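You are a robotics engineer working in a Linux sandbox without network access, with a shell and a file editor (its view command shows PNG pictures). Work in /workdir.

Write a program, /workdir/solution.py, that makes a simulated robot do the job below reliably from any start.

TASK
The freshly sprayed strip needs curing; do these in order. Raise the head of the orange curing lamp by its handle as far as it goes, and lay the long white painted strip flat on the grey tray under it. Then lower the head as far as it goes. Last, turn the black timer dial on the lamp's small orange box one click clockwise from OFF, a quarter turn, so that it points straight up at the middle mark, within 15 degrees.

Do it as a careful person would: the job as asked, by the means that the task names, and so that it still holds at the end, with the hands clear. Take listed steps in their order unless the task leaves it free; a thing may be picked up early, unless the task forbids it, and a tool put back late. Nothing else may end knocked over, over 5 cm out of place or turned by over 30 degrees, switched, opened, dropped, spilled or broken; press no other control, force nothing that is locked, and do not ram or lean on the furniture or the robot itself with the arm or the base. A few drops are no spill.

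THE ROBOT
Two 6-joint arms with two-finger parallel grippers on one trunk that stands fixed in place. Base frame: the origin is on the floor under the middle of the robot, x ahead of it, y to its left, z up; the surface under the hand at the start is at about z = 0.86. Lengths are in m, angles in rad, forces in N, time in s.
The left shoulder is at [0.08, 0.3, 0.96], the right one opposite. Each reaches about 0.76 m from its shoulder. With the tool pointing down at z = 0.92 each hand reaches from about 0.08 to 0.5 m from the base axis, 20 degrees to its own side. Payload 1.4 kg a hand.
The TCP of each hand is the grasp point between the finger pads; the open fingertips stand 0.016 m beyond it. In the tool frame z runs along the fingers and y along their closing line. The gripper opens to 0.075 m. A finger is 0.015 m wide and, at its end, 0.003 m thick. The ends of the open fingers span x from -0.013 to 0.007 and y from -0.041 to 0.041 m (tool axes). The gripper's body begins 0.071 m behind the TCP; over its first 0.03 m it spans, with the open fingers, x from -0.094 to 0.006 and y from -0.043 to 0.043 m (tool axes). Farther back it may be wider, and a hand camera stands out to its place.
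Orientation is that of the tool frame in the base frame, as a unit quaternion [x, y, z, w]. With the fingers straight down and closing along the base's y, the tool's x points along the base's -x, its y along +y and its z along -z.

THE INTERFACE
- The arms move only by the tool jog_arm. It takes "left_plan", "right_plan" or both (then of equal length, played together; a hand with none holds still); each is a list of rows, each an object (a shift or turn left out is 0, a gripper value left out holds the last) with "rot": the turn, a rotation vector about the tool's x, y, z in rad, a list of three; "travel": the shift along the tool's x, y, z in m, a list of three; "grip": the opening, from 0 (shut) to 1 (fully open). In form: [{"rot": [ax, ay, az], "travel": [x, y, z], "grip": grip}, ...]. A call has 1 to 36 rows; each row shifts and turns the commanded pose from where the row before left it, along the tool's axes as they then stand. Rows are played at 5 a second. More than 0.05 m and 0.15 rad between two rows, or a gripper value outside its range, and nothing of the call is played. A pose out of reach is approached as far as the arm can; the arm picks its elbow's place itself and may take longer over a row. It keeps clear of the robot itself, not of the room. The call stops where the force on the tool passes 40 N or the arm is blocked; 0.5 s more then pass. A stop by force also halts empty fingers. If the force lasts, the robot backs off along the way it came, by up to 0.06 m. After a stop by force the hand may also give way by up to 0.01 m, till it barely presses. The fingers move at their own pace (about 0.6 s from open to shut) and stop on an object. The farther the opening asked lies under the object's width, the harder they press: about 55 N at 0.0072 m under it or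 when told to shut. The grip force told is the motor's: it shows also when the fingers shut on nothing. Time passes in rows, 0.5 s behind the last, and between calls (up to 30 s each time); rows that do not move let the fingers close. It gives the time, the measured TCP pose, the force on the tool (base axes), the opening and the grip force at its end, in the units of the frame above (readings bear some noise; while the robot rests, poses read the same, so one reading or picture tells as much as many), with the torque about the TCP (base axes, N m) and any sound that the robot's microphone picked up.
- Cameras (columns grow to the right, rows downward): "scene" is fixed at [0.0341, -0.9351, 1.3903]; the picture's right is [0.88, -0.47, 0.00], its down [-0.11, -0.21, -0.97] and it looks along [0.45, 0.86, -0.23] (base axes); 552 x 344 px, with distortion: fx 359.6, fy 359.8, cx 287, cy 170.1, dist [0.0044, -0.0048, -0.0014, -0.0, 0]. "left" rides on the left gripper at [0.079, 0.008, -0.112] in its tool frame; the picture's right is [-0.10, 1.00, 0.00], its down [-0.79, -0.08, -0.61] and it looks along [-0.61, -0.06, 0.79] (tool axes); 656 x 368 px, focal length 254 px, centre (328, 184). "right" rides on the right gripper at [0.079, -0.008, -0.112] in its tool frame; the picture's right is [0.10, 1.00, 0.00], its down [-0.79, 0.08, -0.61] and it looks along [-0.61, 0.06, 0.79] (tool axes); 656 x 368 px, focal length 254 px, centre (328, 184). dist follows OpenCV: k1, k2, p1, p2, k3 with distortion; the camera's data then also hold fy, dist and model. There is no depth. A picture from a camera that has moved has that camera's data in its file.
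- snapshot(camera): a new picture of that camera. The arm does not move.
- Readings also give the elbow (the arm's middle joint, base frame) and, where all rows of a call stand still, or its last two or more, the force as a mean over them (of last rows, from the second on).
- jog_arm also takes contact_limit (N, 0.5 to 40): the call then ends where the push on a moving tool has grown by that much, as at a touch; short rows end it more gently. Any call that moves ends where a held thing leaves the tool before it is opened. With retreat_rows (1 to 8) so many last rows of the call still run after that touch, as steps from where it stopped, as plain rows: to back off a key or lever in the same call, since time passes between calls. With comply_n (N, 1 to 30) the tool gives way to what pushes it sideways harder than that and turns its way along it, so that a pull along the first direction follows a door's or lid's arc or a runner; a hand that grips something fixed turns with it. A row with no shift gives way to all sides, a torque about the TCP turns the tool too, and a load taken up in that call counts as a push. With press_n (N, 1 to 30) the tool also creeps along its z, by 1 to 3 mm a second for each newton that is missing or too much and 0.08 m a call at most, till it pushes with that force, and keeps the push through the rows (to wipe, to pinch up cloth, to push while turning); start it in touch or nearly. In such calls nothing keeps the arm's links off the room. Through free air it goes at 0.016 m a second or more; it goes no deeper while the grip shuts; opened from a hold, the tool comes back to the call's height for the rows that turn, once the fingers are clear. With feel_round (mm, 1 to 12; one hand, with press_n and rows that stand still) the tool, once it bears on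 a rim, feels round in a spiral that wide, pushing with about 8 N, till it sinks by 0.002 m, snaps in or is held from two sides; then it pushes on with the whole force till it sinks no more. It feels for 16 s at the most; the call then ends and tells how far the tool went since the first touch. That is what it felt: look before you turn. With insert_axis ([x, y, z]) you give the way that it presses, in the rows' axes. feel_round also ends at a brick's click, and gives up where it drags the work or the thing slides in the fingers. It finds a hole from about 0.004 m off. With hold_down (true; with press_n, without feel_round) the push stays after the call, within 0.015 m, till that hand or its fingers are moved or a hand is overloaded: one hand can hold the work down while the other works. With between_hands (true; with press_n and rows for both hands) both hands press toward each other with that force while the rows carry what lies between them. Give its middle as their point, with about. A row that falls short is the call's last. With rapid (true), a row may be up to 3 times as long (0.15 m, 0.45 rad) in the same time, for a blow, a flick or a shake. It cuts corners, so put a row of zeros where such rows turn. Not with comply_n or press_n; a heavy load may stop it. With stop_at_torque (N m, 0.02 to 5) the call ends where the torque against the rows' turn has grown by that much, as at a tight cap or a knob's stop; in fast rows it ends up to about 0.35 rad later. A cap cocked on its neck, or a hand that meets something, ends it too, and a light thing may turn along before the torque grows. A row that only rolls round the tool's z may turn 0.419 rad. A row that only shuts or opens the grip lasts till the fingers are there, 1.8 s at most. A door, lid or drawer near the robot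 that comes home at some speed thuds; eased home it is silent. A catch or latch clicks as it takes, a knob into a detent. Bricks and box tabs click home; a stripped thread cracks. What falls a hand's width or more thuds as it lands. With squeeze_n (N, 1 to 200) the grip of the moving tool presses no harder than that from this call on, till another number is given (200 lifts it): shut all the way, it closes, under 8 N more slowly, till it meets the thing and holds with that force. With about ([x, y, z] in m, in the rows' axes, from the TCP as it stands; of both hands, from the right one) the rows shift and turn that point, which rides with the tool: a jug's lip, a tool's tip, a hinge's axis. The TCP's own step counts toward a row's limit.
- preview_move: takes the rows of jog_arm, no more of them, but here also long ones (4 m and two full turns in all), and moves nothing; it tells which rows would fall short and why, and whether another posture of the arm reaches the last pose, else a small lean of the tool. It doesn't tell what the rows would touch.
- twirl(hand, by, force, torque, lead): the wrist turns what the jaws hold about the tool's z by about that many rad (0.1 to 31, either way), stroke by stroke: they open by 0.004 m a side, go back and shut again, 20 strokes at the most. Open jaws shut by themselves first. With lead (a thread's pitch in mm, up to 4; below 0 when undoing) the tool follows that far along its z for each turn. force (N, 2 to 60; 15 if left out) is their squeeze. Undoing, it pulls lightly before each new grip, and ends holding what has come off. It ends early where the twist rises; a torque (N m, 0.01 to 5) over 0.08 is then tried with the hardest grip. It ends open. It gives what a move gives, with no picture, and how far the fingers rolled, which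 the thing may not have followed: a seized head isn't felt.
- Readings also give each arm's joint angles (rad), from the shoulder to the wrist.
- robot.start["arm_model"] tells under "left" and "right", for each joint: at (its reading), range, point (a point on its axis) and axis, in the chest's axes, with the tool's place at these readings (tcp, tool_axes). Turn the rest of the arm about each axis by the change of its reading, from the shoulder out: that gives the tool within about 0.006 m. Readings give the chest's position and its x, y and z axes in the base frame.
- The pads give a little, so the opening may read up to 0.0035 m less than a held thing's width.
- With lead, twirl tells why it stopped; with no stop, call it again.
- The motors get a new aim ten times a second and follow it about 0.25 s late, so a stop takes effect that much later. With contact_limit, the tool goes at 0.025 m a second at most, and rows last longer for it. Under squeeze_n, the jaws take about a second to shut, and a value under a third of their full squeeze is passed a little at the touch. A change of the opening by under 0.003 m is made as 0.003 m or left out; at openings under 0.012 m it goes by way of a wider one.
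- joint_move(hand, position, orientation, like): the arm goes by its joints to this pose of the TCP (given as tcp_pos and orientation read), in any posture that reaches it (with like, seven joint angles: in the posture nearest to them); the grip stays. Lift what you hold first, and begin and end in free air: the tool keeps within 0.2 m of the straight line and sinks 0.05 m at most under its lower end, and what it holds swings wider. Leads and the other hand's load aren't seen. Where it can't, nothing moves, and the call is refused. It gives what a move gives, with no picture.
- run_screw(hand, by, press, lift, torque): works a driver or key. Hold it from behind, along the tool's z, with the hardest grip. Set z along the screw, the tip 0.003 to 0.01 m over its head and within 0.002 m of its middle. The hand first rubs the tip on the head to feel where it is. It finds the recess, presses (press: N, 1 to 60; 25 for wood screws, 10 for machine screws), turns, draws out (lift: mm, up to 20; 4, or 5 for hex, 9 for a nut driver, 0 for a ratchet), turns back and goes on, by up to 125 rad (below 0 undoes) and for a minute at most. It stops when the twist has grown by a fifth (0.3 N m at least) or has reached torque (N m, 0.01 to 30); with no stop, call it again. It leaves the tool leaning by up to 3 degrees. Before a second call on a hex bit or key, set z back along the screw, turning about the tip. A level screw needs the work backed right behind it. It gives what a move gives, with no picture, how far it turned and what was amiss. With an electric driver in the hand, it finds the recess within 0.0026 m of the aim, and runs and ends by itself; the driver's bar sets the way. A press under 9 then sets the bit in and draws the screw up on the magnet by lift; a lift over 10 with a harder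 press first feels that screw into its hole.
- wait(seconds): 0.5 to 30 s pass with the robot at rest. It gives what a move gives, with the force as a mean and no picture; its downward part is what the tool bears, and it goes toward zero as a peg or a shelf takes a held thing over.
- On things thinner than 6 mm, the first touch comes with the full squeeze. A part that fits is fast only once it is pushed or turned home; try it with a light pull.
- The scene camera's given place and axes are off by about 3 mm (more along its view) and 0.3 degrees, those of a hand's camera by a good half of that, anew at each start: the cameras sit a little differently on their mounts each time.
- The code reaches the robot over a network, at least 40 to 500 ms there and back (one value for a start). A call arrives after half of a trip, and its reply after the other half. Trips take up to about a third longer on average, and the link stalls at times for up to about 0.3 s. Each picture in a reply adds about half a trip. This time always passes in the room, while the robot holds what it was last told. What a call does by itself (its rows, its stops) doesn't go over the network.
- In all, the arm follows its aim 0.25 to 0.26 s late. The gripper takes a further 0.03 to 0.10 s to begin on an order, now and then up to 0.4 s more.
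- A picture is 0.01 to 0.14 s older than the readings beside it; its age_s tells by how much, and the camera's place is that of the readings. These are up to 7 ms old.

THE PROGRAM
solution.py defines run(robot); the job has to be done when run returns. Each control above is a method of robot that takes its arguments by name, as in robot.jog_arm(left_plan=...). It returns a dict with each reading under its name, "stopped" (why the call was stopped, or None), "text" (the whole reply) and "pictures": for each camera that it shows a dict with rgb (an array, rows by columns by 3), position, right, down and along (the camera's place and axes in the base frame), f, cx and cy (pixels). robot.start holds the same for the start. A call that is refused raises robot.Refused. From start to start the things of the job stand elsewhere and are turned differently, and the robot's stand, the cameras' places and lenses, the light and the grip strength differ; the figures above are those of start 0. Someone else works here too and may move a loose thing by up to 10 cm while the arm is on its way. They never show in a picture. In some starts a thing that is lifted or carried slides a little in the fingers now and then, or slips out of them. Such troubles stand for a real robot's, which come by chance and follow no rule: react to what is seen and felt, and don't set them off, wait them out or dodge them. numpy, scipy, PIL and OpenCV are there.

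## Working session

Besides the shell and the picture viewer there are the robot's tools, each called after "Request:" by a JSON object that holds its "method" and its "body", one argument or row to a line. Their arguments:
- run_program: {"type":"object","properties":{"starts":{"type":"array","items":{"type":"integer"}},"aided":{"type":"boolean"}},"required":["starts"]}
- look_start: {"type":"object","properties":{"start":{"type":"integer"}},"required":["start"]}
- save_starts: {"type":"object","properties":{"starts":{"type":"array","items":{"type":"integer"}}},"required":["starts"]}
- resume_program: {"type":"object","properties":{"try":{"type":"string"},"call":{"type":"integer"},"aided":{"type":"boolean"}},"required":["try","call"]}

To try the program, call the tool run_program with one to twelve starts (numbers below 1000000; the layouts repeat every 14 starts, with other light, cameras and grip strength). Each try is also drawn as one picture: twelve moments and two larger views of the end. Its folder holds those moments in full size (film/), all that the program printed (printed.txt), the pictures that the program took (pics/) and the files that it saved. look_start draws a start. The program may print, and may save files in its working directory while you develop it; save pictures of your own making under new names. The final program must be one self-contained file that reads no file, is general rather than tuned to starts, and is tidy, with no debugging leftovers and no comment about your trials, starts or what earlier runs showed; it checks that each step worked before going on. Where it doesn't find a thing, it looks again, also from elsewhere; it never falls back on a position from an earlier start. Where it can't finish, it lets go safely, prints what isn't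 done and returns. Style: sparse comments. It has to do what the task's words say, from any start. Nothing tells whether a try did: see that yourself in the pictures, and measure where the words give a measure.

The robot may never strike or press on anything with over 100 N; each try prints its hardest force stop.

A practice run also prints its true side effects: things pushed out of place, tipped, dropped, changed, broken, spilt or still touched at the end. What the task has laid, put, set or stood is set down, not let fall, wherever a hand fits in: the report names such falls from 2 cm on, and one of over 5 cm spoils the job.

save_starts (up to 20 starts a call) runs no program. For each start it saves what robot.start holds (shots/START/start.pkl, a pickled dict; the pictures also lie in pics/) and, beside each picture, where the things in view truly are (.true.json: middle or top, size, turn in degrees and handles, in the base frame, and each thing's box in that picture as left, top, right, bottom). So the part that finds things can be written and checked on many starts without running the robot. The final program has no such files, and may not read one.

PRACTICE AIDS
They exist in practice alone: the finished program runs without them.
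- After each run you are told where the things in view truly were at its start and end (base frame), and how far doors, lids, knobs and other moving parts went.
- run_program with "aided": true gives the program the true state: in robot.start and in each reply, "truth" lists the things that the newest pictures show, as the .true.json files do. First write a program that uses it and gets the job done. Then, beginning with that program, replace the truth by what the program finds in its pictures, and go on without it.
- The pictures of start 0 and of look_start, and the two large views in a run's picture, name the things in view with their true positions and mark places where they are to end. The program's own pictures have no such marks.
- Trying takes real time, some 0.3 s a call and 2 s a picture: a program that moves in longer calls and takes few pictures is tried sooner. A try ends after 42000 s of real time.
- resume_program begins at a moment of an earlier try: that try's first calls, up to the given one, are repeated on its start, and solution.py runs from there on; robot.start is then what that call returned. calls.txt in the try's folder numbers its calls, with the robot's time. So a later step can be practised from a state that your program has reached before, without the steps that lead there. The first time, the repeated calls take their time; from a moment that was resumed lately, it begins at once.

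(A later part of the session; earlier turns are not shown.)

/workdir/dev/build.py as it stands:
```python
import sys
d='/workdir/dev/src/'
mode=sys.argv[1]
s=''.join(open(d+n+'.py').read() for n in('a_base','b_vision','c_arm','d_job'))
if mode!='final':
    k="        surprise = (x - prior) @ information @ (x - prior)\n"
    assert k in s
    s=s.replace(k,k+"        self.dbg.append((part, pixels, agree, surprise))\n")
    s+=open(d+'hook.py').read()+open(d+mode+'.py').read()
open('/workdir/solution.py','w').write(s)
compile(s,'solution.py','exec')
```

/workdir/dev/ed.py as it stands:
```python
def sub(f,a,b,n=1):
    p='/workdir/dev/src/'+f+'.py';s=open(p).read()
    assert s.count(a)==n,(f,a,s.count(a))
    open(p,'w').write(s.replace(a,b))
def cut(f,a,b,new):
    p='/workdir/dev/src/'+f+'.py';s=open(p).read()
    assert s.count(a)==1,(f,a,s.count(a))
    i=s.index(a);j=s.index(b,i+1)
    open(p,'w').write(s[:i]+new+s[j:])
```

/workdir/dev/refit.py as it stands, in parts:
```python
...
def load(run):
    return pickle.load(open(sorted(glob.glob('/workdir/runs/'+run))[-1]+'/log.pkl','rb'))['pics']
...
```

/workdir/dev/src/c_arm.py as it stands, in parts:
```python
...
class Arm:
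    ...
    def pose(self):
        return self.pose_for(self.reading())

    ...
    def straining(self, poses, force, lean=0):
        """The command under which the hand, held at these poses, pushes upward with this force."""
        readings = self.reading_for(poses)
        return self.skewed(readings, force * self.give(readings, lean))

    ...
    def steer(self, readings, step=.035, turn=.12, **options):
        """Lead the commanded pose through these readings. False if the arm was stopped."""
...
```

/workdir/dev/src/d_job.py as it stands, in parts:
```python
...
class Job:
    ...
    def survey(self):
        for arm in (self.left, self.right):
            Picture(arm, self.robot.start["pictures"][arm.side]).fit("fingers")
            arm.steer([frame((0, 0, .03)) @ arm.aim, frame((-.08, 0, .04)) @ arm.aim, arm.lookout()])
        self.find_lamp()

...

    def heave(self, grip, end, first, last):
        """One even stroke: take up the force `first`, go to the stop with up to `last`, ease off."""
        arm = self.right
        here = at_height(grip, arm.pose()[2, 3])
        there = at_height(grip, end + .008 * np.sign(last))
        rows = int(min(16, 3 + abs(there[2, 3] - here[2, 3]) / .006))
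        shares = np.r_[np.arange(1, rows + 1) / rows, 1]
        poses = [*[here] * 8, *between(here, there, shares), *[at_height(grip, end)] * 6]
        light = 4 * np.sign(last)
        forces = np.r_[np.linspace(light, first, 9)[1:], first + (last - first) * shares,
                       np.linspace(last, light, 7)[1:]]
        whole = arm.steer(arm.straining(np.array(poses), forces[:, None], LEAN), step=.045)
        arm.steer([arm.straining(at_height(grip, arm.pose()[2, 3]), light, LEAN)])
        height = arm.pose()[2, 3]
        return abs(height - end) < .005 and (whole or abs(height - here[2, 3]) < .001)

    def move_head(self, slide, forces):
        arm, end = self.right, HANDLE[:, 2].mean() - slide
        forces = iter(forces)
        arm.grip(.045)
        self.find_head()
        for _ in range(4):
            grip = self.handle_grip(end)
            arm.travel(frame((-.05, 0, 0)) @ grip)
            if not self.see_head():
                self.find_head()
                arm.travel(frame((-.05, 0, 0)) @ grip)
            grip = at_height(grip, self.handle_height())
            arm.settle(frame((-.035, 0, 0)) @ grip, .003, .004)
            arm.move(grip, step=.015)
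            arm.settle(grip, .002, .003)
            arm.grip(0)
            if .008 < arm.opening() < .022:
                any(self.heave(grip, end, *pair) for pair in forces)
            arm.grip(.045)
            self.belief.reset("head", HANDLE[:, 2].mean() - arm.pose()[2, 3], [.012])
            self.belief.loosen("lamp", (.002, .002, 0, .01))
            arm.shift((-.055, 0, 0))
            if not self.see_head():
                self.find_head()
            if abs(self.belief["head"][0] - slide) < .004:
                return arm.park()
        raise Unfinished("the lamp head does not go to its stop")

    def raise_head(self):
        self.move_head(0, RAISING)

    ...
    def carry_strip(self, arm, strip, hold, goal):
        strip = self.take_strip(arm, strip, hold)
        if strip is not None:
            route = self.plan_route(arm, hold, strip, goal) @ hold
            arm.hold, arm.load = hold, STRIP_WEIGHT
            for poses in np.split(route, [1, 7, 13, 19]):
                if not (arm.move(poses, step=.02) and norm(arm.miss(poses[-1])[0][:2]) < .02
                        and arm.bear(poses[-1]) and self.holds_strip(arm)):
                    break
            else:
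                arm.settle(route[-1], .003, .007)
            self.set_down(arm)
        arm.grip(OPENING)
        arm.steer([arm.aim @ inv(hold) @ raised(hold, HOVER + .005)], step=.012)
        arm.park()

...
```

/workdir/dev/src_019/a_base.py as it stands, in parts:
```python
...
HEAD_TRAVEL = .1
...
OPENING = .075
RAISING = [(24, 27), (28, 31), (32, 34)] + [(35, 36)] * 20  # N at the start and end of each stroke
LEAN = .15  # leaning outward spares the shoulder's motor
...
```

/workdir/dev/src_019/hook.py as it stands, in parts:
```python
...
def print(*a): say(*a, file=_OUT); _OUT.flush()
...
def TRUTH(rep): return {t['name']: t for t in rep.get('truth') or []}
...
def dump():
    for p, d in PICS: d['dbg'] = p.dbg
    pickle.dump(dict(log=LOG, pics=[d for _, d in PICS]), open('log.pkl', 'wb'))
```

```bash
cd /workdir/runs; for s in 16 25; do grep -E '^(T|give)' 022_start$s/dev.txt | sed 's/stopped in //; s/(right hand): the//; s/on the tool passed its limit//; s/(the read.*//; s/; the com.*//'; done
```

```text
give [ 0.  -6.  -4.  -7.1  7.1 -4.3] [ 0.6  0.6  0.   1.2 -0.7  2.8 -1.8]
T F34 lean0.30 ramp8 z0 340.6 dz 0.4 (loaded -0.2) [ -4.9  -2.  -29.1] row 13  arm was blocked
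T F37 lean0.30 ramp8 z0 340.9 dz 0.7 (loaded -0.1) [  4.2   4.6 -29.5] row 10  arm was blocked
T F40 lean0.30 ramp8 z0 341.7 dz 3.3 (loaded 2.8) None row 9  arm was blocked
T F43 lean0.30 ramp8 z0 344.9 dz 15.9 (loaded 14.9) None row 9  force  at 40 N 
T F34 lean0.50 ramp8 z0 360.8 dz 0.6 (loaded -0.3) [-14.4  -8.4 -33.5] row 10  force  at 40 N 
T F37 lean0.50 ramp8 z0 361.4 dz -1.3 (loaded -2.4) [-14.5  -9.7 -35. ] row 10  force  at 40 N 
T F40 lean0.50 ramp8 z0 360.1 dz -3.8 (loaded -4.6) [ -6.4  -3.  -33.2] row 12  arm was blocked
T F43 lean0.50 ramp8 z0 356.3 dz -5.9 (loaded -6.5) None row 8  force  at 40 N 
T F34 lean0.70 ramp8 z0 350.4 dz -1.2 (loaded -1.7) [-11.7  -8.4 -30.6] row 13  arm was blocked
T F37 lean0.70 ramp8 z0 349.2 dz -1.2 (loaded -1.2) [-12.2  -5.  -30.5] row 13  arm was blocked
T F40 lean0.70 ramp8 z0 348.0 dz -0.7 (loaded -0.2) [-14.5  -7.3 -35.2] row 10  force  at 40 N 
T F43 lean0.70 ramp8 z0 347.3 dz -1.5 (loaded -2.1) None row 9  force  at 40 N 
give [ 0.  -5.8 -4.  -7.2  7.4 -4.4] [ 0.6  0.6  0.   1.4 -0.8  2.8 -1.9]
T F34 lean0.30 ramp8 z0 342.0 dz 1.0 (loaded -0.0) [ -4.9  -0.7 -29.2] row 13  arm was blocked
T F37 lean0.30 ramp8 z0 343.0 dz -0.0 (loaded -0.8) [  5.1   4.7 -27.8] row 10  arm was blocked
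T F40 lean0.30 ramp8 z0 342.9 dz 3.2 (loaded 2.2) None row 9  arm was blocked
T F43 lean0.30 ramp8 z0 346.2 dz 11.6 (loaded 10.6) None row 9  arm was blocked
T F34 lean0.50 ramp8 z0 357.7 dz 0.6 (loaded -0.2) None row 9  force  at 40 N 
T F37 lean0.50 ramp8 z0 358.3 dz -0.6 (loaded -1.3) [ -6.7  -1.3 -30.1] row 11  arm was blocked
T F40 lean0.50 ramp8 z0 357.7 dz -4.6 (loaded -5.5) [-13.   -7.  -33.8] row 11  force  at 40 N 
T F43 lean0.50 ramp8 z0 353.1 dz 10.3 (loaded 10.3) [ -4.8  -3.3 -36.5] row 10  arm was blocked
T F34 lean0.70 ramp8 z0 363.5 dz 0.0 (loaded -0.7) [ -8.1  -6.4 -26.8] row 13  arm was blocked
T F37 lean0.70 ramp8 z0 363.5 dz -0.1 (loaded -1.2) [ -0.4  -1.1 -25.8] row 13  arm was blocked
T F40 lean0.70 ramp8 z0 363.4 dz 1.3 (loaded 0.7) [ -4.    0.9 -27.3] row 13  arm was blocked
T F43 lean0.70 ramp8 z0 364.7 dz -1.3 (loaded -1.4) [-10.5  -3.9 -32.1] row 13  force  at 40 N 
```

```bash
cd /workdir/dev; cat > e21.py <<'E'
from ed import *
cut('a_base','RAISING = ','STRIP_WEIGHT','''RAISING = [(24, 27), (28, 31), (32, 35), (37, 38), (40, 41), (43, 43)]  # N, as a stroke starts and ends
LOWERING = [(-6, -15), (-15, -21), (-22, -28)]
LEAN = .2  # a little outward spares the shoulder's motor; much more would shift the lamp
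''')
sub('d_job','''        """One even stroke: take up the force `first`, go to the stop with up to `last`, ease off."""''','''        """One even stroke: take up the force `first`, go to the stop with up to `last`, ease off.
        False if the arm was stopped on the way."""''')
sub('d_job','''        height = arm.pose()[2, 3]
        return abs(height - end) < .005 and (whole or abs(height - here[2, 3]) < .001)
''','''        return whole

    def slide_head(self, grip, end, forces):
        """Stroke by stroke to the stop, taking more force only after a stroke that gained little."""
        level, height = 0, self.right.pose()[2, 3]
        for _ in range(14):
            whole = self.heave(grip, end, *forces[level])
            gain, height = abs(self.right.pose()[2, 3] - height), self.right.pose()[2, 3]
            if abs(height - end) < .005 and (whole or gain < .0015):
                return
            level = min(level + (gain < .008), len(forces) - 1)
''')
sub('d_job','''        forces = iter(forces)
''','')
sub('d_job','any(self.heave(grip, end, *pair) for pair in forces)','self.slide_head(grip, end, forces)')
E
python3 e21.py; cat > src/x8.py <<'E'
_heave=Job.heave
def heave(job,grip,end,a,b):
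    global VERB
    VERB=0;r=_heave(job,grip,end,a,b)
    t=TRUTH(job.robot.snapshot(camera='scene'));l=t.get('curing lamp',{});h=t.get('curing lamp head',{})
    print('T',a,b,r,'z %.1f'%(job.right.pose()[2,3]*1000),l.get('centre'),l.get('yaw'),l.get('tilt'),{k:v for k,v in h.items() if k in('slid','slid_to','joint','q','value')} or h)
    return r
Job.heave=heave
_slide=Job.slide_head
def slide(job,grip,end,f):
    _slide(job,grip,end,f);print('T done')
    for _ in range(3): job.heave(grip,end,43,43)
Job.slide_head=slide
def run(robot):
    job=Job(robot)
    try: job.survey();job.raise_head()
    except Unfinished as e: print('Stopped',e)
    finally: dump()
E
python3 build.py x8
```

```text
(no output)
```

Request:
{"method": "run_program", "body": {
  "starts": [16,25,4,9],
  "aided": true
}}

```text
start 16: the program ran to its end; ended at 90 s after 67 calls; force stops 6, the hardest at 40 N; side effects: none; picture: runs/023_start16/film.png
truly, at the start (base frame, m): curing lamp head middle [0.729, -0.17, 1.206], slid to 0.055 (shut 0.0, open 0.1); sprayed toe strip middle [0.6, 0.257, 0.869], turned -10.0 degrees; curing timer middle [0.559, 0.087, 0.92], turned to -0.0 degrees (shut 0.0, open 180.0); mixer stop button middle [0.531, 0.48, 0.967], slid to -0.0 (shut 0.0, open 0.004); mixer start button middle [0.531, 0.55, 0.967], slid to -0.0 (shut 0.0, open 0.004); bare filler strip middle [0.61, -0.51, 0.869], turned -180.0 degrees; brush drawer middle [0.623, 0.15, 0.674], slid to 0.0 (shut 0.0, open 0.32); standoff drawer middle [0.623, -0.45, 0.674], slid to 0.0 (shut 0.0, open 0.32); spray button middle [0.485, -0.663, 0.93], slid to -0.0 (shut 0.0, open 0.004); booth fan switch middle [0.479, -0.663, 1.025], turned to 0.0 degrees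 (shut 0.0, open 90.0); curing lamp middle [0.73, -0.114, 1.127], turned -90.0 degrees; paint mixer middle [0.69, 0.57, 0.995], turned -90.0 degrees; mix time dial middle [0.542, 0.67, 0.988], turned to 60.0 degrees (shut 0.0, open 120.0)
truly, at the end (base frame, m): curing lamp head middle [0.729, -0.17, 1.261], slid to 0.0 (shut 0.0, open 0.1); sprayed toe strip middle [0.6, 0.257, 0.869], turned -10.0 degrees; curing tray top [0.69, -0.17, 0.875], turned -90.0 degrees; curing timer middle [0.559, 0.087, 0.92], turned to 0.0 degrees (shut 0.0, open 180.0); mixer stop button middle [0.531, 0.48, 0.967], slid to -0.0 (shut 0.0, open 0.004); mixer start button middle [0.531, 0.55, 0.967], slid to -0.0 (shut 0.0, open 0.004)
truly, parts that move: curing lamp head slides from 0 (shut) to 100 (open) mm: 55 at the start, 0 to 55.5 on the way, 0 at the end; curing timer turns from 0 (shut) to 180 (open) degrees: -0 at the start, -0 to -0 on the way, 0 at the end; mixer stop button slides from 0 (shut) to 4 (open) mm: -0 at the start, -0 to -0 on the way, -0 at the end; mixer start button slides from 0 (shut) to 4 (open) mm: -0 at the start, -0 to -0 on the way, -0 at the end; brush drawer slides from 0 (shut) to 320 (open) mm: 0 at the start, 0 to 0 on the way, 0 at the end; standoff drawer slides from 0 (shut) to 320 (open) mm: 0 at the start, 0 to 0 on the way, 0 at the end; spray button slides from 0 (shut) to 4 (open) mm: -0 at the start, -0 to -0 on the way, -0 at the end; booth fan switch turns from 0 (shut) to 90 (open) degrees: 0 at the start, 0 to 0 on the way, 0 at the end

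start 25: the program ran to its end; ended at 93 s after 69 calls; force stops 5, the hardest at 40 N; side effects: none; picture: runs/023_start25/film.png
truly, at the start (base frame, m): curing lamp head middle [0.729, -0.22, 1.206], slid to 0.055 (shut 0.0, open 0.1); sprayed toe strip middle [0.687, 0.215, 0.869], turned -167.0 degrees; curing tray top [0.69, -0.22, 0.875], turned -90.0 degrees; curing timer middle [0.559, 0.037, 0.92], turned to -0.0 degrees (shut 0.0, open 180.0); bare filler strip middle [0.61, -0.56, 0.869], turned -180.0 degrees; brush drawer middle [0.623, 0.1, 0.674], slid to 0.0 (shut 0.0, open 0.32); standoff drawer middle [0.623, -0.5, 0.674], slid to 0.0 (shut 0.0, open 0.32); curing lamp middle [0.73, -0.164, 1.127], turned -90.0 degrees; paint mixer middle [0.69, 0.52, 0.995], turned -90.0 degrees
truly, at the end (base frame, m): curing lamp head middle [0.73, -0.22, 1.261], slid to 0.0001 (shut 0.0, open 0.1); sprayed toe strip middle [0.687, 0.215, 0.869], turned -167.0 degrees; curing tray top [0.69, -0.22, 0.875], turned -90.0 degrees; curing timer middle [0.559, 0.036, 0.92], turned to 0.0 degrees (shut 0.0, open 180.0)
truly, parts that move: curing lamp head slides from 0 (shut) to 100 (open) mm: 55 at the start, 0 to 55.1 on the way, 0.1 at the end; curing timer turns from 0 (shut) to 180 (open) degrees: -0 at the start, -0 to -0 on the way, 0 at the end; brush drawer slides from 0 (shut) to 320 (open) mm: 0 at the start, 0 to 0 on the way, 0 at the end; standoff drawer slides from 0 (shut) to 320 (open) mm: 0 at the start, 0 to 0 on the way, 0 at the end; mixer stop button slides from 0 (shut) to 4 (open) mm: -0 at the start, -0 to -0 on the way, -0 at the end

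start 4: the program ran to its end; ended at 82 s after 52 calls; force stops 7, the hardest at 40 N; side effects: none; picture: runs/023_start4/film.png
truly, at the start (base frame, m): curing lamp head middle [0.679, -0.22, 1.206], slid to 0.055 (shut 0.0, open 0.1); sprayed toe strip middle [0.573, 0.219, 0.869], turned 144.0 degrees; curing tray top [0.64, -0.22, 0.875], turned -90.0 degrees; curing timer middle [0.509, 0.037, 0.92], turned to -0.0 degrees (shut 0.0, open 180.0); mixer stop button middle [0.481, 0.43, 0.967], slid to -0.0 (shut 0.0, open 0.004); bare filler strip middle [0.56, -0.56, 0.869], turned -180.0 degrees; curing lamp middle [0.68, -0.164, 1.127], turned -90.0 degrees; brush drawer middle [0.573, 0.1, 0.674], slid to 0.0 (shut 0.0, open 0.32); paint mixer middle [0.64, 0.52, 0.995], turned -90.0 degrees; standoff drawer middle [0.573, -0.5, 0.674], slid to 0.0 (shut 0.0, open 0.32); spray button middle [0.435, -0.713, 0.93], slid to -0.0 (shut 0.0, open 0.004); paint mixer lid middle [0.678, 0.52, 1.14], turned to -0.0 degrees (shut 0.0, open 100.0); booth fan switch middle [0.429, -0.713, 1.025], turned to 0.0 degrees (shut 0.0, open 90.0)
truly, at the end (base frame, m): curing lamp head middle [0.679, -0.22, 1.261], slid to 0.0 (shut 0.0, open 0.1); sprayed toe strip middle [0.573, 0.219, 0.869], turned 144.0 degrees; curing tray top [0.64, -0.22, 0.875], turned -90.0 degrees; curing timer middle [0.509, 0.037, 0.92], turned to 0.0 degrees (shut 0.0, open 180.0); mixer stop button middle [0.481, 0.43, 0.967], slid to -0.0 (shut 0.0, open 0.004); curing lamp middle [0.68, -0.164, 1.127], turned -90.0 degrees
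truly, parts that move: curing lamp head slides from 0 (shut) to 100 (open) mm: 55 at the start, 0 to 55.5 on the way, 0 at the end; curing timer turns from 0 (shut) to 180 (open) degrees: -0 at the start, -0 to -0 on the way, 0 at the end; mixer stop button slides from 0 (shut) to 4 (open) mm: -0 at the start, -0 to -0 on the way, -0 at the end; brush drawer slides from 0 (shut) to 320 (open) mm: 0 at the start, 0 to 0 on the way, 0 at the end; standoff drawer slides from 0 (shut) to 320 (open) mm: 0 at the start, 0 to 0 on the way, 0 at the end; spray button slides from 0 (shut) to 4 (open) mm: -0 at the start, -0 to -0 on the way, -0 at the end; paint mixer lid turns from 0 (shut) to 100 (open) degrees: -0 at the start, -0 to -0 on the way, -0 at the end; booth fan switch turns from 0 (shut) to 90 (open) degrees: 0 at the start, 0 to 0 on the way, 0 at the end

start 9: the program ran to its end; ended at 60 s after 33 calls; force stops 3, the hardest at 40 N; side effects: none; picture: runs/023_start9/film.png
truly, at the start (base frame, m): curing lamp head middle [0.629, -0.17, 1.206], slid to 0.055 (shut 0.0, open 0.1); sprayed toe strip middle [0.5, 0.274, 0.869], turned 35.0 degrees; curing tray top [0.59, -0.17, 0.875], turned -90.0 degrees; curing timer middle [0.459, 0.087, 0.92], turned to -0.0 degrees (shut 0.0, open 180.0); bare filler strip middle [0.51, -0.51, 0.869], turned -180.0 degrees; standoff drawer middle [0.523, -0.45, 0.674], slid to 0.0 (shut 0.0, open 0.32); brush drawer middle [0.523, 0.15, 0.674], slid to 0.0 (shut 0.0, open 0.32); curing lamp middle [0.63, -0.114, 1.127], turned -90.0 degrees; paint mixer middle [0.59, 0.57, 0.995], turned -90.0 degrees; paint mixer lid middle [0.628, 0.57, 1.14], turned to -0.0 degrees (shut 0.0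, open 100.0)
truly, at the end (base frame, m): curing lamp head middle [0.629, -0.17, 1.261], slid to 0.0 (shut 0.0, open 0.1); sprayed toe strip middle [0.5, 0.274, 0.869], turned 35.0 degrees; curing tray top [0.59, -0.17, 0.875], turned -90.0 degrees; curing timer middle [0.459, 0.087, 0.92], turned to 0.0 degrees (shut 0.0, open 180.0); curing lamp middle [0.63, -0.114, 1.127], turned -90.0 degrees; bare filler strip middle [0.51, -0.51, 0.869], turned -180.0 degrees
truly, parts that move: curing lamp head slides from 0 (shut) to 100 (open) mm: 55 at the start, 0 to 55.8 on the way, 0 at the end; curing timer turns from 0 (shut) to 180 (open) degrees: -0 at the start, -0 to -0 on the way, 0 at the end; standoff drawer slides from 0 (shut) to 320 (open) mm: 0 at the start, 0 to 0 on the way, 0 at the end; brush drawer slides from 0 (shut) to 320 (open) mm: 0 at the start, 0 to 0 on the way, 0 at the end; paint mixer lid turns from 0 (shut) to 100 (open) degrees: -0 at the start, -0 to -0 on the way, -0 at the end
```

```bash
cd /workdir/runs; grep -m1 '^T' 023_start16/dev.txt; for s in 16 25 4 9; do echo == $s; grep -E '^T|stopped|Stopp' 023_start$s/dev.txt | sed 's/.*stopped in //; s/(right hand): the//; s/on the tool passed its limit//; s/(the read.*//; s/; the com.*//; s/{.*//' | tr '\n' '|' | sed 's/|T/ T/g; s/|/\n/g'; done
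```

```text
T 24 27 False z 340.3 [0.73, -0.114, 1.127] -90.0 0 {'name': 'curing lamp head', 'centre': [0.729, -0.17, 1.206], 'handles': [[0.575, -0.17, 1.2]], 'moves': 'slides', 'axis': [0.0, 0.0, -1.0], 'now': 0.0555, 'shut_open': [0.0, 0.1]}
== 16
row 13  force  at 4  T 24 27 False z 340.3 [0.73, -0.114, 1.127] -90.0 0 
row 12  force  at 4  T 28 31 False z 342.3 [0.73, -0.114, 1.127] -90.0 0 
row 10  arm was blocked T 32 35 False z 342.5 [0.73, -0.114, 1.127] -90.0 0 
row 10  arm was blocked T 37 38 False z 343.5 [0.73, -0.114, 1.127] -90.0 0 
row 9  arm was blocked T 40 41 False z 346.4 [0.73, -0.114, 1.127] -90.0 0 
row 9  arm was blocked T 43 43 False z 353.6 [0.73, -0.114, 1.127] -90.0 0 
row 6  force  at 40  T 43 43 False z 353.8 [0.73, -0.114, 1.127] -90.0 0 
row 8  arm was blocked T 43 43 False z 356.0 [0.73, -0.114, 1.127] -90.0 0 
row 9  force  at 40  T 43 43 False z 370.6 [0.73, -0.114, 1.127] -90.0 0 
row 9  arm was blocked T 43 43 False z 378.2 [0.73, -0.114, 1.127] -90.0 0 
row 9  arm was blocked T 43 43 False z 382.5 [0.73, -0.114, 1.127] -90.0 0 
row 9  arm was blocked T 43 43 False z 394.7 [0.73, -0.114, 1.127] -90.0 0 
row 6  force  at 40  T 43 43 False z 394.8 [0.73, -0.114, 1.127] -90.0 0  T done
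row 9  arm was blocked T 43 43 False z 394.6 [0.73, -0.114, 1.127] -90.0 0 
row 7  force  at 40  T 43 43 False z 394.7 [0.73, -0.114, 1.127] -90.0 0 
row 9  arm was blocked T 43 43 False z 394.7 [0.73, -0.114, 1.127] -90.0 0 
== 25
row 15  force  at 4  T 24 27 False z 343.4 [0.73, -0.164, 1.127] -90.0 0 
row 13  force  at 4  T 28 31 False z 345.2 [0.73, -0.164, 1.127] -90.0 0 
row 12  force  at 4  T 32 35 False z 348.9 [0.73, -0.164, 1.127] -90.0 0 
row 10  arm was blocked T 37 38 False z 349.4 [0.73, -0.164, 1.127] -90.0 0 
row 9  arm was blocked T 40 41 False z 350.9 [0.73, -0.164, 1.127] -90.0 0 
row 9  arm was blocked T 43 43 False z 357.0 [0.73, -0.164, 1.127] -90.0 0 
row 9  arm was blocked T 43 43 False z 363.7 [0.73, -0.164, 1.127] -90.0 0 
row 9  arm was blocked T 43 43 False z 371.5 [0.73, -0.164, 1.127] -90.0 0 
row 9  arm was blocked T 43 43 False z 375.8 [0.73, -0.164, 1.127] -90.0 0 
row 9  arm was blocked T 43 43 False z 380.9 [0.73, -0.164, 1.127] -90.0 0 
row 9  arm was blocked T 43 43 False z 385.4 [0.73, -0.164, 1.127] -90.0 0 
row 9  arm was blocked T 43 43 False z 388.2 [0.73, -0.164, 1.127] -90.0 0 
row 9  arm was blocked T 43 43 False z 396.2 [0.73, -0.164, 1.127] -90.0 0 
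row 9  force  at 40  T 43 43 False z 397.7 [0.73, -0.164, 1.127] -90.0 0  T done
row 9  arm was blocked T 43 43 False z 397.6 [0.73, -0.164, 1.127] -90.0 0 
row 8  force  at 40  T 43 43 False z 398.0 [0.73, -0.164, 1.127] -90.0 0 
row 9  arm was blocked T 43 43 False z 397.5 [0.73, -0.164, 1.127] -90.0 0 
== 4
row 13  force  at 4  T 24 27 False z 341.7 [0.68, -0.164, 1.127] -90.0 0 
row 13  force  at 4  T 28 31 False z 344.3 [0.68, -0.164, 1.127] -90.0 0 
row 12  force  at 4  T 32 35 False z 350.4 [0.68, -0.164, 1.127] -90.0 0 
row 11  arm was blocked T 37 38 False z 354.2 [0.68, -0.164, 1.127] -90.0 0 
row 10  arm was blocked T 40 41 False z 366.0 [0.68, -0.164, 1.127] -90.0 0 
row 10  arm was blocked T 40 41 False z 381.1 [0.68, -0.164, 1.127] -90.0 0 
row 11  arm was blocked T 40 41 False z 394.8 [0.68, -0.164, 1.127] -90.0 0 
row 9  force  at 40  T 40 41 False z 396.0 [0.68, -0.164, 1.127] -90.0 0  T done
row 8  force  at 40  T 43 43 False z 396.1 [0.68, -0.164, 1.127] -90.0 0 
row 8  force  at 40  T 43 43 False z 396.3 [0.68, -0.164, 1.127] -90.0 0 
row 9  force  at 40  T 43 43 False z 396.2 [0.68, -0.164, 1.127] -90.0 0 
== 9
T 24 27 True z 384.7 [0.63, -0.114, 1.127] -90.0 0  T 24 27 True z 391.3 [0.63, -0.114, 1.127] -90.0 0  T done
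row 11  force  at 4  T 43 43 False z 398.3 [0.63, -0.114, 1.127] -90.0 0 
row 9  force  at 40  T 43 43 False z 398.3 [0.63, -0.114, 1.127] -90.0 0 
row 9  force  at 40  T 43 43 False z 398.3 [0.63, -0.114, 1.127] -90.0 0 
```

```bash
cd /workdir/dev; cat > e22.py <<'E'
from ed import *
cut('a_base','RAISING = ','STRIP_WEIGHT','''# Strokes on the handle: the force (N) as each starts and ends, and its outward lean. Some lean spares
# the shoulder's motor; much of it would shift the lamp.
RAISING = [(24, 27, .15), (28, 31, .15), (33, 35, .2), (39, 39, .25), (43, 43, .3)]
LOWERING = [(-6, -15, .15), (-12, -18, .15), (-18, -23, .15), (-24, -28, .15)]
''')
sub('d_job','def heave(self, grip, end, first, last):','def heave(self, grip, end, first, last, lean):')
sub('d_job','''go to the stop with up to `last`, ease off.
        False if the arm was stopped on the way."""''','''go to the stop with up to `last`, ease off."""''')
sub('d_job','whole = arm.steer(arm.straining(np.array(poses), forces[:, None], LEAN), step=.045)','arm.steer(arm.straining(np.array(poses), forces[:, None], lean), step=.045)')
cut('d_job','light, LEAN)])','    def move_head','''light, lean)])

    def slide_head(self, grip, end, strokes):
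        """Go on until the head yields no more, taking more force only after a stroke that gained little."""
        level, height = 0, self.right.pose()[2, 3]
        for _ in range(20):
            self.heave(grip, end, *strokes[level])
            gain, height = abs(self.right.pose()[2, 3] - height), self.right.pose()[2, 3]
            if abs(height - end) < .006 and gain < .0015:
                return
            level = min(level + (gain < .008), len(strokes) - 1)

''')
sub('d_job','def move_head(self, slide, forces):','def move_head(self, slide, strokes):')
sub('d_job','self.slide_head(grip, end, forces)','self.slide_head(grip, end, strokes)')
E
python3 e22.py; python3 - <<'E'
s=open('/workdir/dev/src/x8.py').read()
s=s.replace("end,a,b):","end,a,b,c):").replace("grip,end,a,b)","grip,end,a,b,c)").replace("range(3): job.heave(grip,end,43,43)","range(4 if end>.35 else 0): job.heave(grip,end,43,43,.3)").replace("or h)","or h.get('now'))").replace("job.raise_head()","job.raise_head();job.move_head(HEAD_TRAVEL,LOWERING)")
open('/workdir/dev/src/x8.py','w').write(s)
E
python3 build.py x8
```

```text
(no output)
```

Request:
{"method": "run_program", "body": {
  "starts": [16,25,4,9],
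  "aided": true
}}

```text
start 16: the program ran to its end; ended at 121 s after 80 calls; force stops 7, the hardest at 40 N; side effects: none; picture: runs/024_start16/film.png
truly, at the start (base frame, m): curing lamp head middle [0.729, -0.17, 1.206], slid to 0.055 (shut 0.0, open 0.1); sprayed toe strip middle [0.6, 0.257, 0.869], turned -10.0 degrees; curing timer middle [0.559, 0.087, 0.92], turned to -0.0 degrees (shut 0.0, open 180.0); mixer stop button middle [0.531, 0.48, 0.967], slid to -0.0 (shut 0.0, open 0.004); mixer start button middle [0.531, 0.55, 0.967], slid to -0.0 (shut 0.0, open 0.004); bare filler strip middle [0.61, -0.51, 0.869], turned -180.0 degrees; brush drawer middle [0.623, 0.15, 0.674], slid to 0.0 (shut 0.0, open 0.32); standoff drawer middle [0.623, -0.45, 0.674], slid to 0.0 (shut 0.0, open 0.32); spray button middle [0.485, -0.663, 0.93], slid to -0.0 (shut 0.0, open 0.004); booth fan switch middle [0.479, -0.663, 1.025], turned to 0.0 degrees (shut 0.0, open 90.0); curing lamp middle [0.73, -0.114, 1.127], turned -90.0 degrees; paint mixer middle [0.69, 0.57, 0.995], turned -90.0 degrees; mix time dial middle [0.542, 0.67, 0.988], turned to 60.0 degrees (shut 0.0, open 120.0)
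truly, at the end (base frame, m): curing lamp head middle [0.73, -0.171, 1.161], slid to 0.1 (shut 0.0, open 0.1); sprayed toe strip middle [0.6, 0.257, 0.869], turned -10.0 degrees; curing tray top [0.691, -0.171, 0.875], turned -90.0 degrees; curing timer middle [0.559, 0.085, 0.92], turned to 0.0 degrees (shut 0.0, open 180.0); mixer stop button middle [0.531, 0.48, 0.967], slid to -0.0 (shut 0.0, open 0.004); mixer start button middle [0.531, 0.55, 0.967], slid to -0.0 (shut 0.0, open 0.004)
truly, parts that move: curing lamp head slides from 0 (shut) to 100 (open) mm: 55 at the start, 0 to 100 on the way, 100 at the end; curing timer turns from 0 (shut) to 180 (open) degrees: -0 at the start, -0 to -0 on the way, 0 at the end; mixer stop button slides from 0 (shut) to 4 (open) mm: -0 at the start, -0 to -0 on the way, -0 at the end; mixer start button slides from 0 (shut) to 4 (open) mm: -0 at the start, -0 to -0 on the way, -0 at the end; brush drawer slides from 0 (shut) to 320 (open) mm: 0 at the start, 0 to 0 on the way, 0 at the end; standoff drawer slides from 0 (shut) to 320 (open) mm: 0 at the start, 0 to 0 on the way, 0 at the end; spray button slides from 0 (shut) to 4 (open) mm: -0 at the start, -0 to -0 on the way, -0 at the end; booth fan switch turns from 0 (shut) to 90 (open) degrees: 0 at the start, 0 to 0 on the way, 0 at the end

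start 25: the program ran to its end; ended at 117 s after 76 calls; force stops 4, the hardest at 40 N; side effects: none; picture: runs/024_start25/film.png
truly, at the start (base frame, m): curing lamp head middle [0.729, -0.22, 1.206], slid to 0.055 (shut 0.0, open 0.1); sprayed toe strip middle [0.687, 0.215, 0.869], turned -167.0 degrees; curing tray top [0.69, -0.22, 0.875], turned -90.0 degrees; curing timer middle [0.559, 0.037, 0.92], turned to -0.0 degrees (shut 0.0, open 180.0); bare filler strip middle [0.61, -0.56, 0.869], turned -180.0 degrees; brush drawer middle [0.623, 0.1, 0.674], slid to 0.0 (shut 0.0, open 0.32); standoff drawer middle [0.623, -0.5, 0.674], slid to 0.0 (shut 0.0, open 0.32); curing lamp middle [0.73, -0.164, 1.127], turned -90.0 degrees; paint mixer middle [0.69, 0.52, 0.995], turned -90.0 degrees
truly, at the end (base frame, m): curing lamp head middle [0.73, -0.221, 1.161], slid to 0.1 (shut 0.0, open 0.1); sprayed toe strip middle [0.687, 0.215, 0.869], turned -167.0 degrees; curing tray top [0.69, -0.222, 0.875], turned -90.0 degrees; curing timer middle [0.558, 0.035, 0.92], turned to 0.0 degrees (shut 0.0, open 180.0)
truly, parts that move: curing lamp head slides from 0 (shut) to 100 (open) mm: 55 at the start, 0 to 100 on the way, 100 at the end; curing timer turns from 0 (shut) to 180 (open) degrees: -0 at the start, -0 to -0 on the way, 0 at the end; brush drawer slides from 0 (shut) to 320 (open) mm: 0 at the start, 0 to 0 on the way, 0 at the end; standoff drawer slides from 0 (shut) to 320 (open) mm: 0 at the start, 0 to 0 on the way, 0 at the end; mixer stop button slides from 0 (shut) to 4 (open) mm: -0 at the start, -0 to -0 on the way, -0 at the end

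start 4: the program ran to its end; ended at 129 s after 78 calls; force stops 11, the hardest at 40 N; side effects: none; picture: runs/024_start4/film.png
truly, at the start (base frame, m): curing lamp head middle [0.679, -0.22, 1.206], slid to 0.055 (shut 0.0, open 0.1); sprayed toe strip middle [0.573, 0.219, 0.869], turned 144.0 degrees; curing tray top [0.64, -0.22, 0.875], turned -90.0 degrees; curing timer middle [0.509, 0.037, 0.92], turned to -0.0 degrees (shut 0.0, open 180.0); mixer stop button middle [0.481, 0.43, 0.967], slid to -0.0 (shut 0.0, open 0.004); bare filler strip middle [0.56, -0.56, 0.869], turned -180.0 degrees; curing lamp middle [0.68, -0.164, 1.127], turned -90.0 degrees; brush drawer middle [0.573, 0.1, 0.674], slid to 0.0 (shut 0.0, open 0.32); paint mixer middle [0.64, 0.52, 0.995], turned -90.0 degrees; standoff drawer middle [0.573, -0.5, 0.674], slid to 0.0 (shut 0.0, open 0.32); spray button middle [0.435, -0.713, 0.93], slid to -0.0 (shut 0.0, open 0.004); paint mixer lid middle [0.678, 0.52, 1.14], turned to -0.0 degrees (shut 0.0, open 100.0); booth fan switch middle [0.429, -0.713, 1.025], turned to 0.0 degrees (shut 0.0, open 90.0)
truly, at the end (base frame, m): curing lamp head middle [0.679, -0.22, 1.161], slid to 0.1 (shut 0.0, open 0.1); sprayed toe strip middle [0.573, 0.219, 0.869], turned 144.0 degrees; curing tray top [0.64, -0.22, 0.875], turned -90.0 degrees; curing timer middle [0.509, 0.037, 0.92], turned to 0.0 degrees (shut 0.0, open 180.0); mixer stop button middle [0.481, 0.43, 0.967], slid to -0.0 (shut 0.0, open 0.004); curing lamp middle [0.68, -0.164, 1.127], turned -90.0 degrees
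truly, parts that move: curing lamp head slides from 0 (shut) to 100 (open) mm: 55 at the start, 0 to 100 on the way, 100 at the end; curing timer turns from 0 (shut) to 180 (open) degrees: -0 at the start, -0 to -0 on the way, 0 at the end; mixer stop button slides from 0 (shut) to 4 (open) mm: -0 at the start, -0 to -0 on the way, -0 at the end; brush drawer slides from 0 (shut) to 320 (open) mm: 0 at the start, 0 to 0 on the way, 0 at the end; standoff drawer slides from 0 (shut) to 320 (open) mm: 0 at the start, 0 to 0 on the way, 0 at the end; spray button slides from 0 (shut) to 4 (open) mm: -0 at the start, -0 to -0 on the way, -0 at the end; paint mixer lid turns from 0 (shut) to 100 (open) degrees: -0 at the start, -0 to -0 on the way, -0 at the end; booth fan switch turns from 0 (shut) to 90 (open) degrees: 0 at the start, 0 to 0 on the way, 0 at the end

start 9: the program ran to its end; ended at 117 s after 64 calls; force stops 5, the hardest at 40 N; side effects: none; picture: runs/024_start9/film.png
truly, at the start (base frame, m): curing lamp head middle [0.629, -0.17, 1.206], slid to 0.055 (shut 0.0, open 0.1); sprayed toe strip middle [0.5, 0.274, 0.869], turned 35.0 degrees; curing tray top [0.59, -0.17, 0.875], turned -90.0 degrees; curing timer middle [0.459, 0.087, 0.92], turned to -0.0 degrees (shut 0.0, open 180.0); bare filler strip middle [0.51, -0.51, 0.869], turned -180.0 degrees; standoff drawer middle [0.523, -0.45, 0.674], slid to 0.0 (shut 0.0, open 0.32); brush drawer middle [0.523, 0.15, 0.674], slid to 0.0 (shut 0.0, open 0.32); curing lamp middle [0.63, -0.114, 1.127], turned -90.0 degrees; paint mixer middle [0.59, 0.57, 0.995], turned -90.0 degrees; paint mixer lid middle [0.628, 0.57, 1.14], turned to -0.0 degrees (shut 0.0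, open 100.0)
truly, at the end (base frame, m): curing lamp head middle [0.628, -0.169, 1.161], slid to 0.1 (shut 0.0, open 0.1); sprayed toe strip middle [0.5, 0.274, 0.869], turned 35.0 degrees; curing tray top [0.589, -0.169, 0.875], turned -90.0 degrees; curing timer middle [0.459, 0.089, 0.92], turned to 0.0 degrees (shut 0.0, open 180.0); curing lamp middle [0.629, -0.113, 1.127], turned -90.0 degrees; bare filler strip middle [0.51, -0.51, 0.869], turned -180.0 degrees
truly, parts that move: curing lamp head slides from 0 (shut) to 100 (open) mm: 55 at the start, 0 to 100 on the way, 100 at the end; curing timer turns from 0 (shut) to 180 (open) degrees: -0 at the start, -0 to -0 on the way, 0 at the end; standoff drawer slides from 0 (shut) to 320 (open) mm: 0 at the start, 0 to 0 on the way, 0 at the end; brush drawer slides from 0 (shut) to 320 (open) mm: 0 at the start, 0 to 0 on the way, 0 at the end; paint mixer lid turns from 0 (shut) to 100 (open) degrees: -0 at the start, -0 to -0 on the way, -0 at the end
```

```bash
cd /workdir/runs; for s in 16 25 4 9; do echo == $s; grep -E '^T|stopped|Stopp' 024_start$s/dev.txt | sed 's/.*stopped in //; s/(right hand): the//; s/on the tool passed its limit//; s/(the read.*//; s/; the com.*//; s/None//; s/arm was//' | tr '\n' '|' | sed 's/ |T/ T/g; s/d|T/d T/g; s/4|T/4 T/g; s/|/\n/g'; done
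```

```text
== 16
row 13  force  at 4 T 24 27  z 341.7 [0.73, -0.114, 1.127] -90.0 0 0.0552
row 12  force  at 4 T 28 31  z 342.5 [0.73, -0.114, 1.127] -90.0 0 0.0539
row 10   blocked T 33 35  z 342.9 [0.73, -0.114, 1.127] -90.0 0 0.0539
row 10   blocked T 39 39  z 349.9 [0.73, -0.114, 1.127] -90.0 0 0.0467
row 10   blocked T 43 43  z 355.0 [0.73, -0.114, 1.127] -90.0 0 0.0412
row 9  force  at 40 T 43 43  z 366.4 [0.73, -0.114, 1.127] -90.0 0 0.0296
row 10   blocked T 43 43  z 378.0 [0.73, -0.114, 1.127] -90.0 0 0.0182
row 8   blocked T 43 43  z 380.1 [0.73, -0.114, 1.127] -90.0 0 0.0162
row 10   blocked T 43 43  z 395.5 [0.73, -0.114, 1.127] -90.0 0 0.0
row 7  force  at 40 T 43 43  z 395.9 [0.73, -0.114, 1.127] -90.0 0 0.0
T done
row 9   blocked T 43 43  z 395.4 [0.73, -0.114, 1.127] -90.0 0 0.0009
row 8  force  at 40 T 43 43  z 396.1 [0.73, -0.114, 1.127] -90.0 0 0.0001
row 9  force  at 40 T 43 43  z 395.7 [0.73, -0.114, 1.127] -90.0 0 0.0004
row 9  force  at 40 T 43 43  z 395.4 [0.73, -0.115, 1.127] -90.0 0 0.0011
T -6 -15  z 293.4 [0.73, -0.115, 1.127] -90.0 0 0.1
T -6 -15  z 293.4 [0.73, -0.115, 1.127] -90.0 0 0.1
T done
== 25
row 14  force  at 4 T 24 27  z 342.8 [0.73, -0.164, 1.127] -90.0 0 0.0555
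row 14  force  at 4 T 28 31  z 345.5 [0.73, -0.164, 1.127] -90.0 0 0.0528
row 11   blocked T 33 35  z 345.7 [0.73, -0.164, 1.127] -90.0 0 0.0526
row 10   blocked T 39 39  z 347.7 [0.73, -0.164, 1.127] -90.0 0 0.0505
row 9   blocked T 43 43  z 350.8 [0.73, -0.164, 1.127] -90.0 0 0.047
row 9   blocked T 43 43  z 366.4 [0.73, -0.164, 1.127] -90.0 0 0.0308
row 10   blocked T 43 43  z 383.6 [0.73, -0.164, 1.127] -90.0 0 0.0138
row 10   blocked T 43 43  z 397.7 [0.73, -0.164, 1.127] -90.0 0 0.0
row 10   blocked T 43 43  z 396.7 [0.73, -0.164, 1.127] -90.0 0 0.0012
T done
row 6  force  at 40 T 43 43  z 396.5 [0.73, -0.164, 1.127] -90.0 0 0.0009
row 10   blocked T 43 43  z 397.6 [0.731, -0.165, 1.127] -90.0 0 0.0006
row 9   blocked T 43 43  z 397.0 [0.73, -0.165, 1.127] -90.0 0 0.0013
row 8  force  at 40 T 43 43  z 397.5 [0.73, -0.165, 1.127] -90.0 0 0.0005
T -6 -15  z 294.1 [0.73, -0.165, 1.127] -90.0 0 0.1
T -6 -15  z 294.1 [0.73, -0.165, 1.127] -90.0 0 0.1
T done
== 4
row 14  force  at 4 T 24 27  z 342.5 [0.68, -0.164, 1.127] -90.0 0 0.0533
row 14  force  at 4 T 28 31  z 345.3 [0.68, -0.164, 1.127] -90.0 0 0.0503
row 11  force  at 4 T 33 35  z 350.1 [0.68, -0.164, 1.127] -90.0 0 0.0457
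row 11   blocked T 39 39  z 358.3 [0.68, -0.164, 1.127] -90.0 0 0.0373
row 10  force  at 4 T 39 39  z 368.4 [0.68, -0.164, 1.127] -90.0 0 0.0272
row 11   blocked T 39 39  z 378.6 [0.68, -0.164, 1.127] -90.0 0 0.0172
row 11  force  at 4 T 39 39  z 389.7 [0.68, -0.164, 1.127] -90.0 0 0.006
row 11  force  at 4 T 39 39  z 395.5 [0.68, -0.164, 1.127] -90.0 0 0.0
row 8  force  at 40 T 43 43  z 395.6 [0.68, -0.164, 1.127] -90.0 0 0.0
T done
row 8  force  at 40 T 43 43  z 395.9 [0.68, -0.164, 1.127] -90.0 0 0.0
row 8  force  at 40 T 43 43  z 396.0 [0.68, -0.164, 1.127] -90.0 0 0.0
row 9  force  at 40 T 43 43  z 395.8 [0.68, -0.164, 1.127] -90.0 0 0.0001
row 9  force  at 40 T 43 43  z 395.7 [0.68, -0.164, 1.127] -90.0 0 0.0
T -6 -15  z 293.6 [0.68, -0.164, 1.127] -90.0 0 0.1
T -6 -15  z 293.6 [0.68, -0.164, 1.127] -90.0 0 0.1
T done
== 9
T 24 27  z 384.3 [0.63, -0.114, 1.127] -90.0 0 0.0135
T 24 27  z 389.8 [0.63, -0.114, 1.127] -90.0 0 0.0082
T 28 31  z 395.9 [0.63, -0.114, 1.127] -90.0 0 0.0021
T 33 35  z 397.6 [0.63, -0.114, 1.127] -90.0 0 0.0
row 10  force  at 4 T 39 39  z 398.1 [0.63, -0.114, 1.127] -90.0 0 0.0
T done
row 9  force  at 40 T 43 43  z 397.8 [0.63, -0.114, 1.127] -90.0 0 0.0004
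row 10  force  at 4 T 43 43  z 395.5 [0.629, -0.114, 1.127] -90.0 0 0.0031
row 8  force  at 40 T 43 43  z 397.5 [0.629, -0.113, 1.127] -90.0 0 0.0006
row 9  force  at 40 T 43 43  z 397.4 [0.629, -0.113, 1.127] -90.0 0 0.0008
T -6 -15  z 294.1 [0.629, -0.113, 1.127] -90.0 0 0.1
T -6 -15  z 294.2 [0.629, -0.113, 1.127] -90.0 0 0.1
T done
```

```bash
cd /workdir/dev; python3 build.py final; awk 'length>104{print FILENAME": "FNR": "length": "$0}' src/[a-d]_*.py; python3 - <<'E'
import ast,re,collections,glob,pickle
s=open('/workdir/solution.py').read();t=ast.parse(s)
names=[n.name for n in ast.walk(t) if isinstance(n,(ast.FunctionDef,ast.ClassDef))]
for n in t.body:
    if isinstance(n,ast.Assign):
        for x in ast.walk(n.targets[0]):
            if isinstance(x,ast.Name): names.append(x.id)
for n in set(names):
    if len(re.findall(r'\b'+n+r'\b',s))<2: print('unused',n)
for f in ast.walk(t):
    if isinstance(f,ast.FunctionDef):
        st={x.id for x in ast.walk(f) if isinstance(x,ast.Name) and isinstance(x.ctx,ast.Store)}|{a.arg for a in f.args.args}
        ld={x.id for x in ast.walk(f) if isinstance(x,ast.Name) and isinstance(x.ctx,ast.Load)}
        if st-ld-{'_'}: print(f.name,st-ld)
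print(len(s.split('\n')))
for p in sorted(glob.glob('/workdir/shots/*/start.pkl'))[:40]:
    d=pickle.load(open(p,'rb'));print(p.split('/')[3],d['chest position'],d['right_tcp_pos'],d['arm_model']['right']['point'][1])
E
```

```text
src/b_vision.py: 217: 105:                 weight = (strength > faintest) / (.09 + .03 * peers) / (1 + (4 * miss / reach) ** 2) ** 2
src/b_vision.py: 268: 108:         layers = np.dstack([features @ [2, -1.5, 0], seen, seen * (white - .6), allowed]).astype(np.float32)
src/c_arm.py: 64: 109:                         .15 * (np.arccos(np.abs(dot(z, side))) - .15), dot(wrist - self.base, out) - .05], 0)
src/d_job.py: 104: 105:                     + arm.risk(poses[0], .03, ("handle",), scale=.004) + peril(arm.slack(poses[1]), .004)
src/d_job.py: 126: 108:         """Go on until the head yields no more, taking more force only after a stroke that gained little."""
src/d_job.py: 184: 114:                      + peril(.115 - np.abs(v[:, 0]), .003) + .5 * peril(40 - v[:, 1], 4) + peril(v[:, 1] - 10, 4))
src/d_job.py: 197: 105:                     v = explore(lambda v: cost(v, strip), grip + spot, (.03, 5, .025, .02, .15), 12, 100)
src/d_job.py: 459: 112:             angle += min(range(15), key=lambda turn: turn / 15 + peril(arm.slack(dial_grip(angle + turn, .03))))
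unused __getitem__
unused run
holds_strip {'self'}
1275
0 [-0.0001, -0.0001, 0.96] [0.3997, -0.3005, 0.8852] [0.08, -0.3, 0.0]
1 [-0.0001, -0.0, 0.9599] [0.3983, -0.2995, 0.8851] [0.08, -0.2999, 0.0]
10 [0.0001, 0.0, 0.9599] [0.3954, -0.2999, 0.8854] [0.08, -0.3, 0.0]
11 [0.0001, -0.0001, 0.96] [0.3973, -0.2999, 0.8842] [0.08, -0.2999, 0.0]
12 [-0.0001, 0.0001, 0.96] [0.3978, -0.2989, 0.8843] [0.08, -0.2999, 0.0]
13 [-0.0001, -0.0, 0.9601] [0.3953, -0.3002, 0.8853] [0.08, -0.2999, 0.0]
2 [-0.0001, -0.0001, 0.9598] [0.3976, -0.2998, 0.8842] [0.08, -0.2999, 0.0]
3 [-0.0, 0.0001, 0.9601] [0.3982, -0.3001, 0.8854] [0.08, -0.2999, 0.0]
4 [-0.0002, -0.0001, 0.9599] [0.3973, -0.2982, 0.885] [0.08, -0.3, 0.0]
5 [-0.0001, -0.0002, 0.9602] [0.3938, -0.3001, 0.8844] [0.08, -0.2999, 0.0]
6 [-0.0001, -0.0001, 0.9599] [0.3976, -0.2982, 0.885] [0.08, -0.2999, 0.0]
7 [-0.0001, -0.0, 0.96] [0.3938, -0.2982, 0.8846] [0.08, -0.2999, 0.0]
8 [0.0001, 0.0001, 0.96] [0.3973, -0.2981, 0.8841] [0.08, -0.2999, 0.0]
9 [0.0002, -0.0001, 0.9599] [0.3989, -0.3001, 0.8855] [0.08, -0.2999, 0.0]
```

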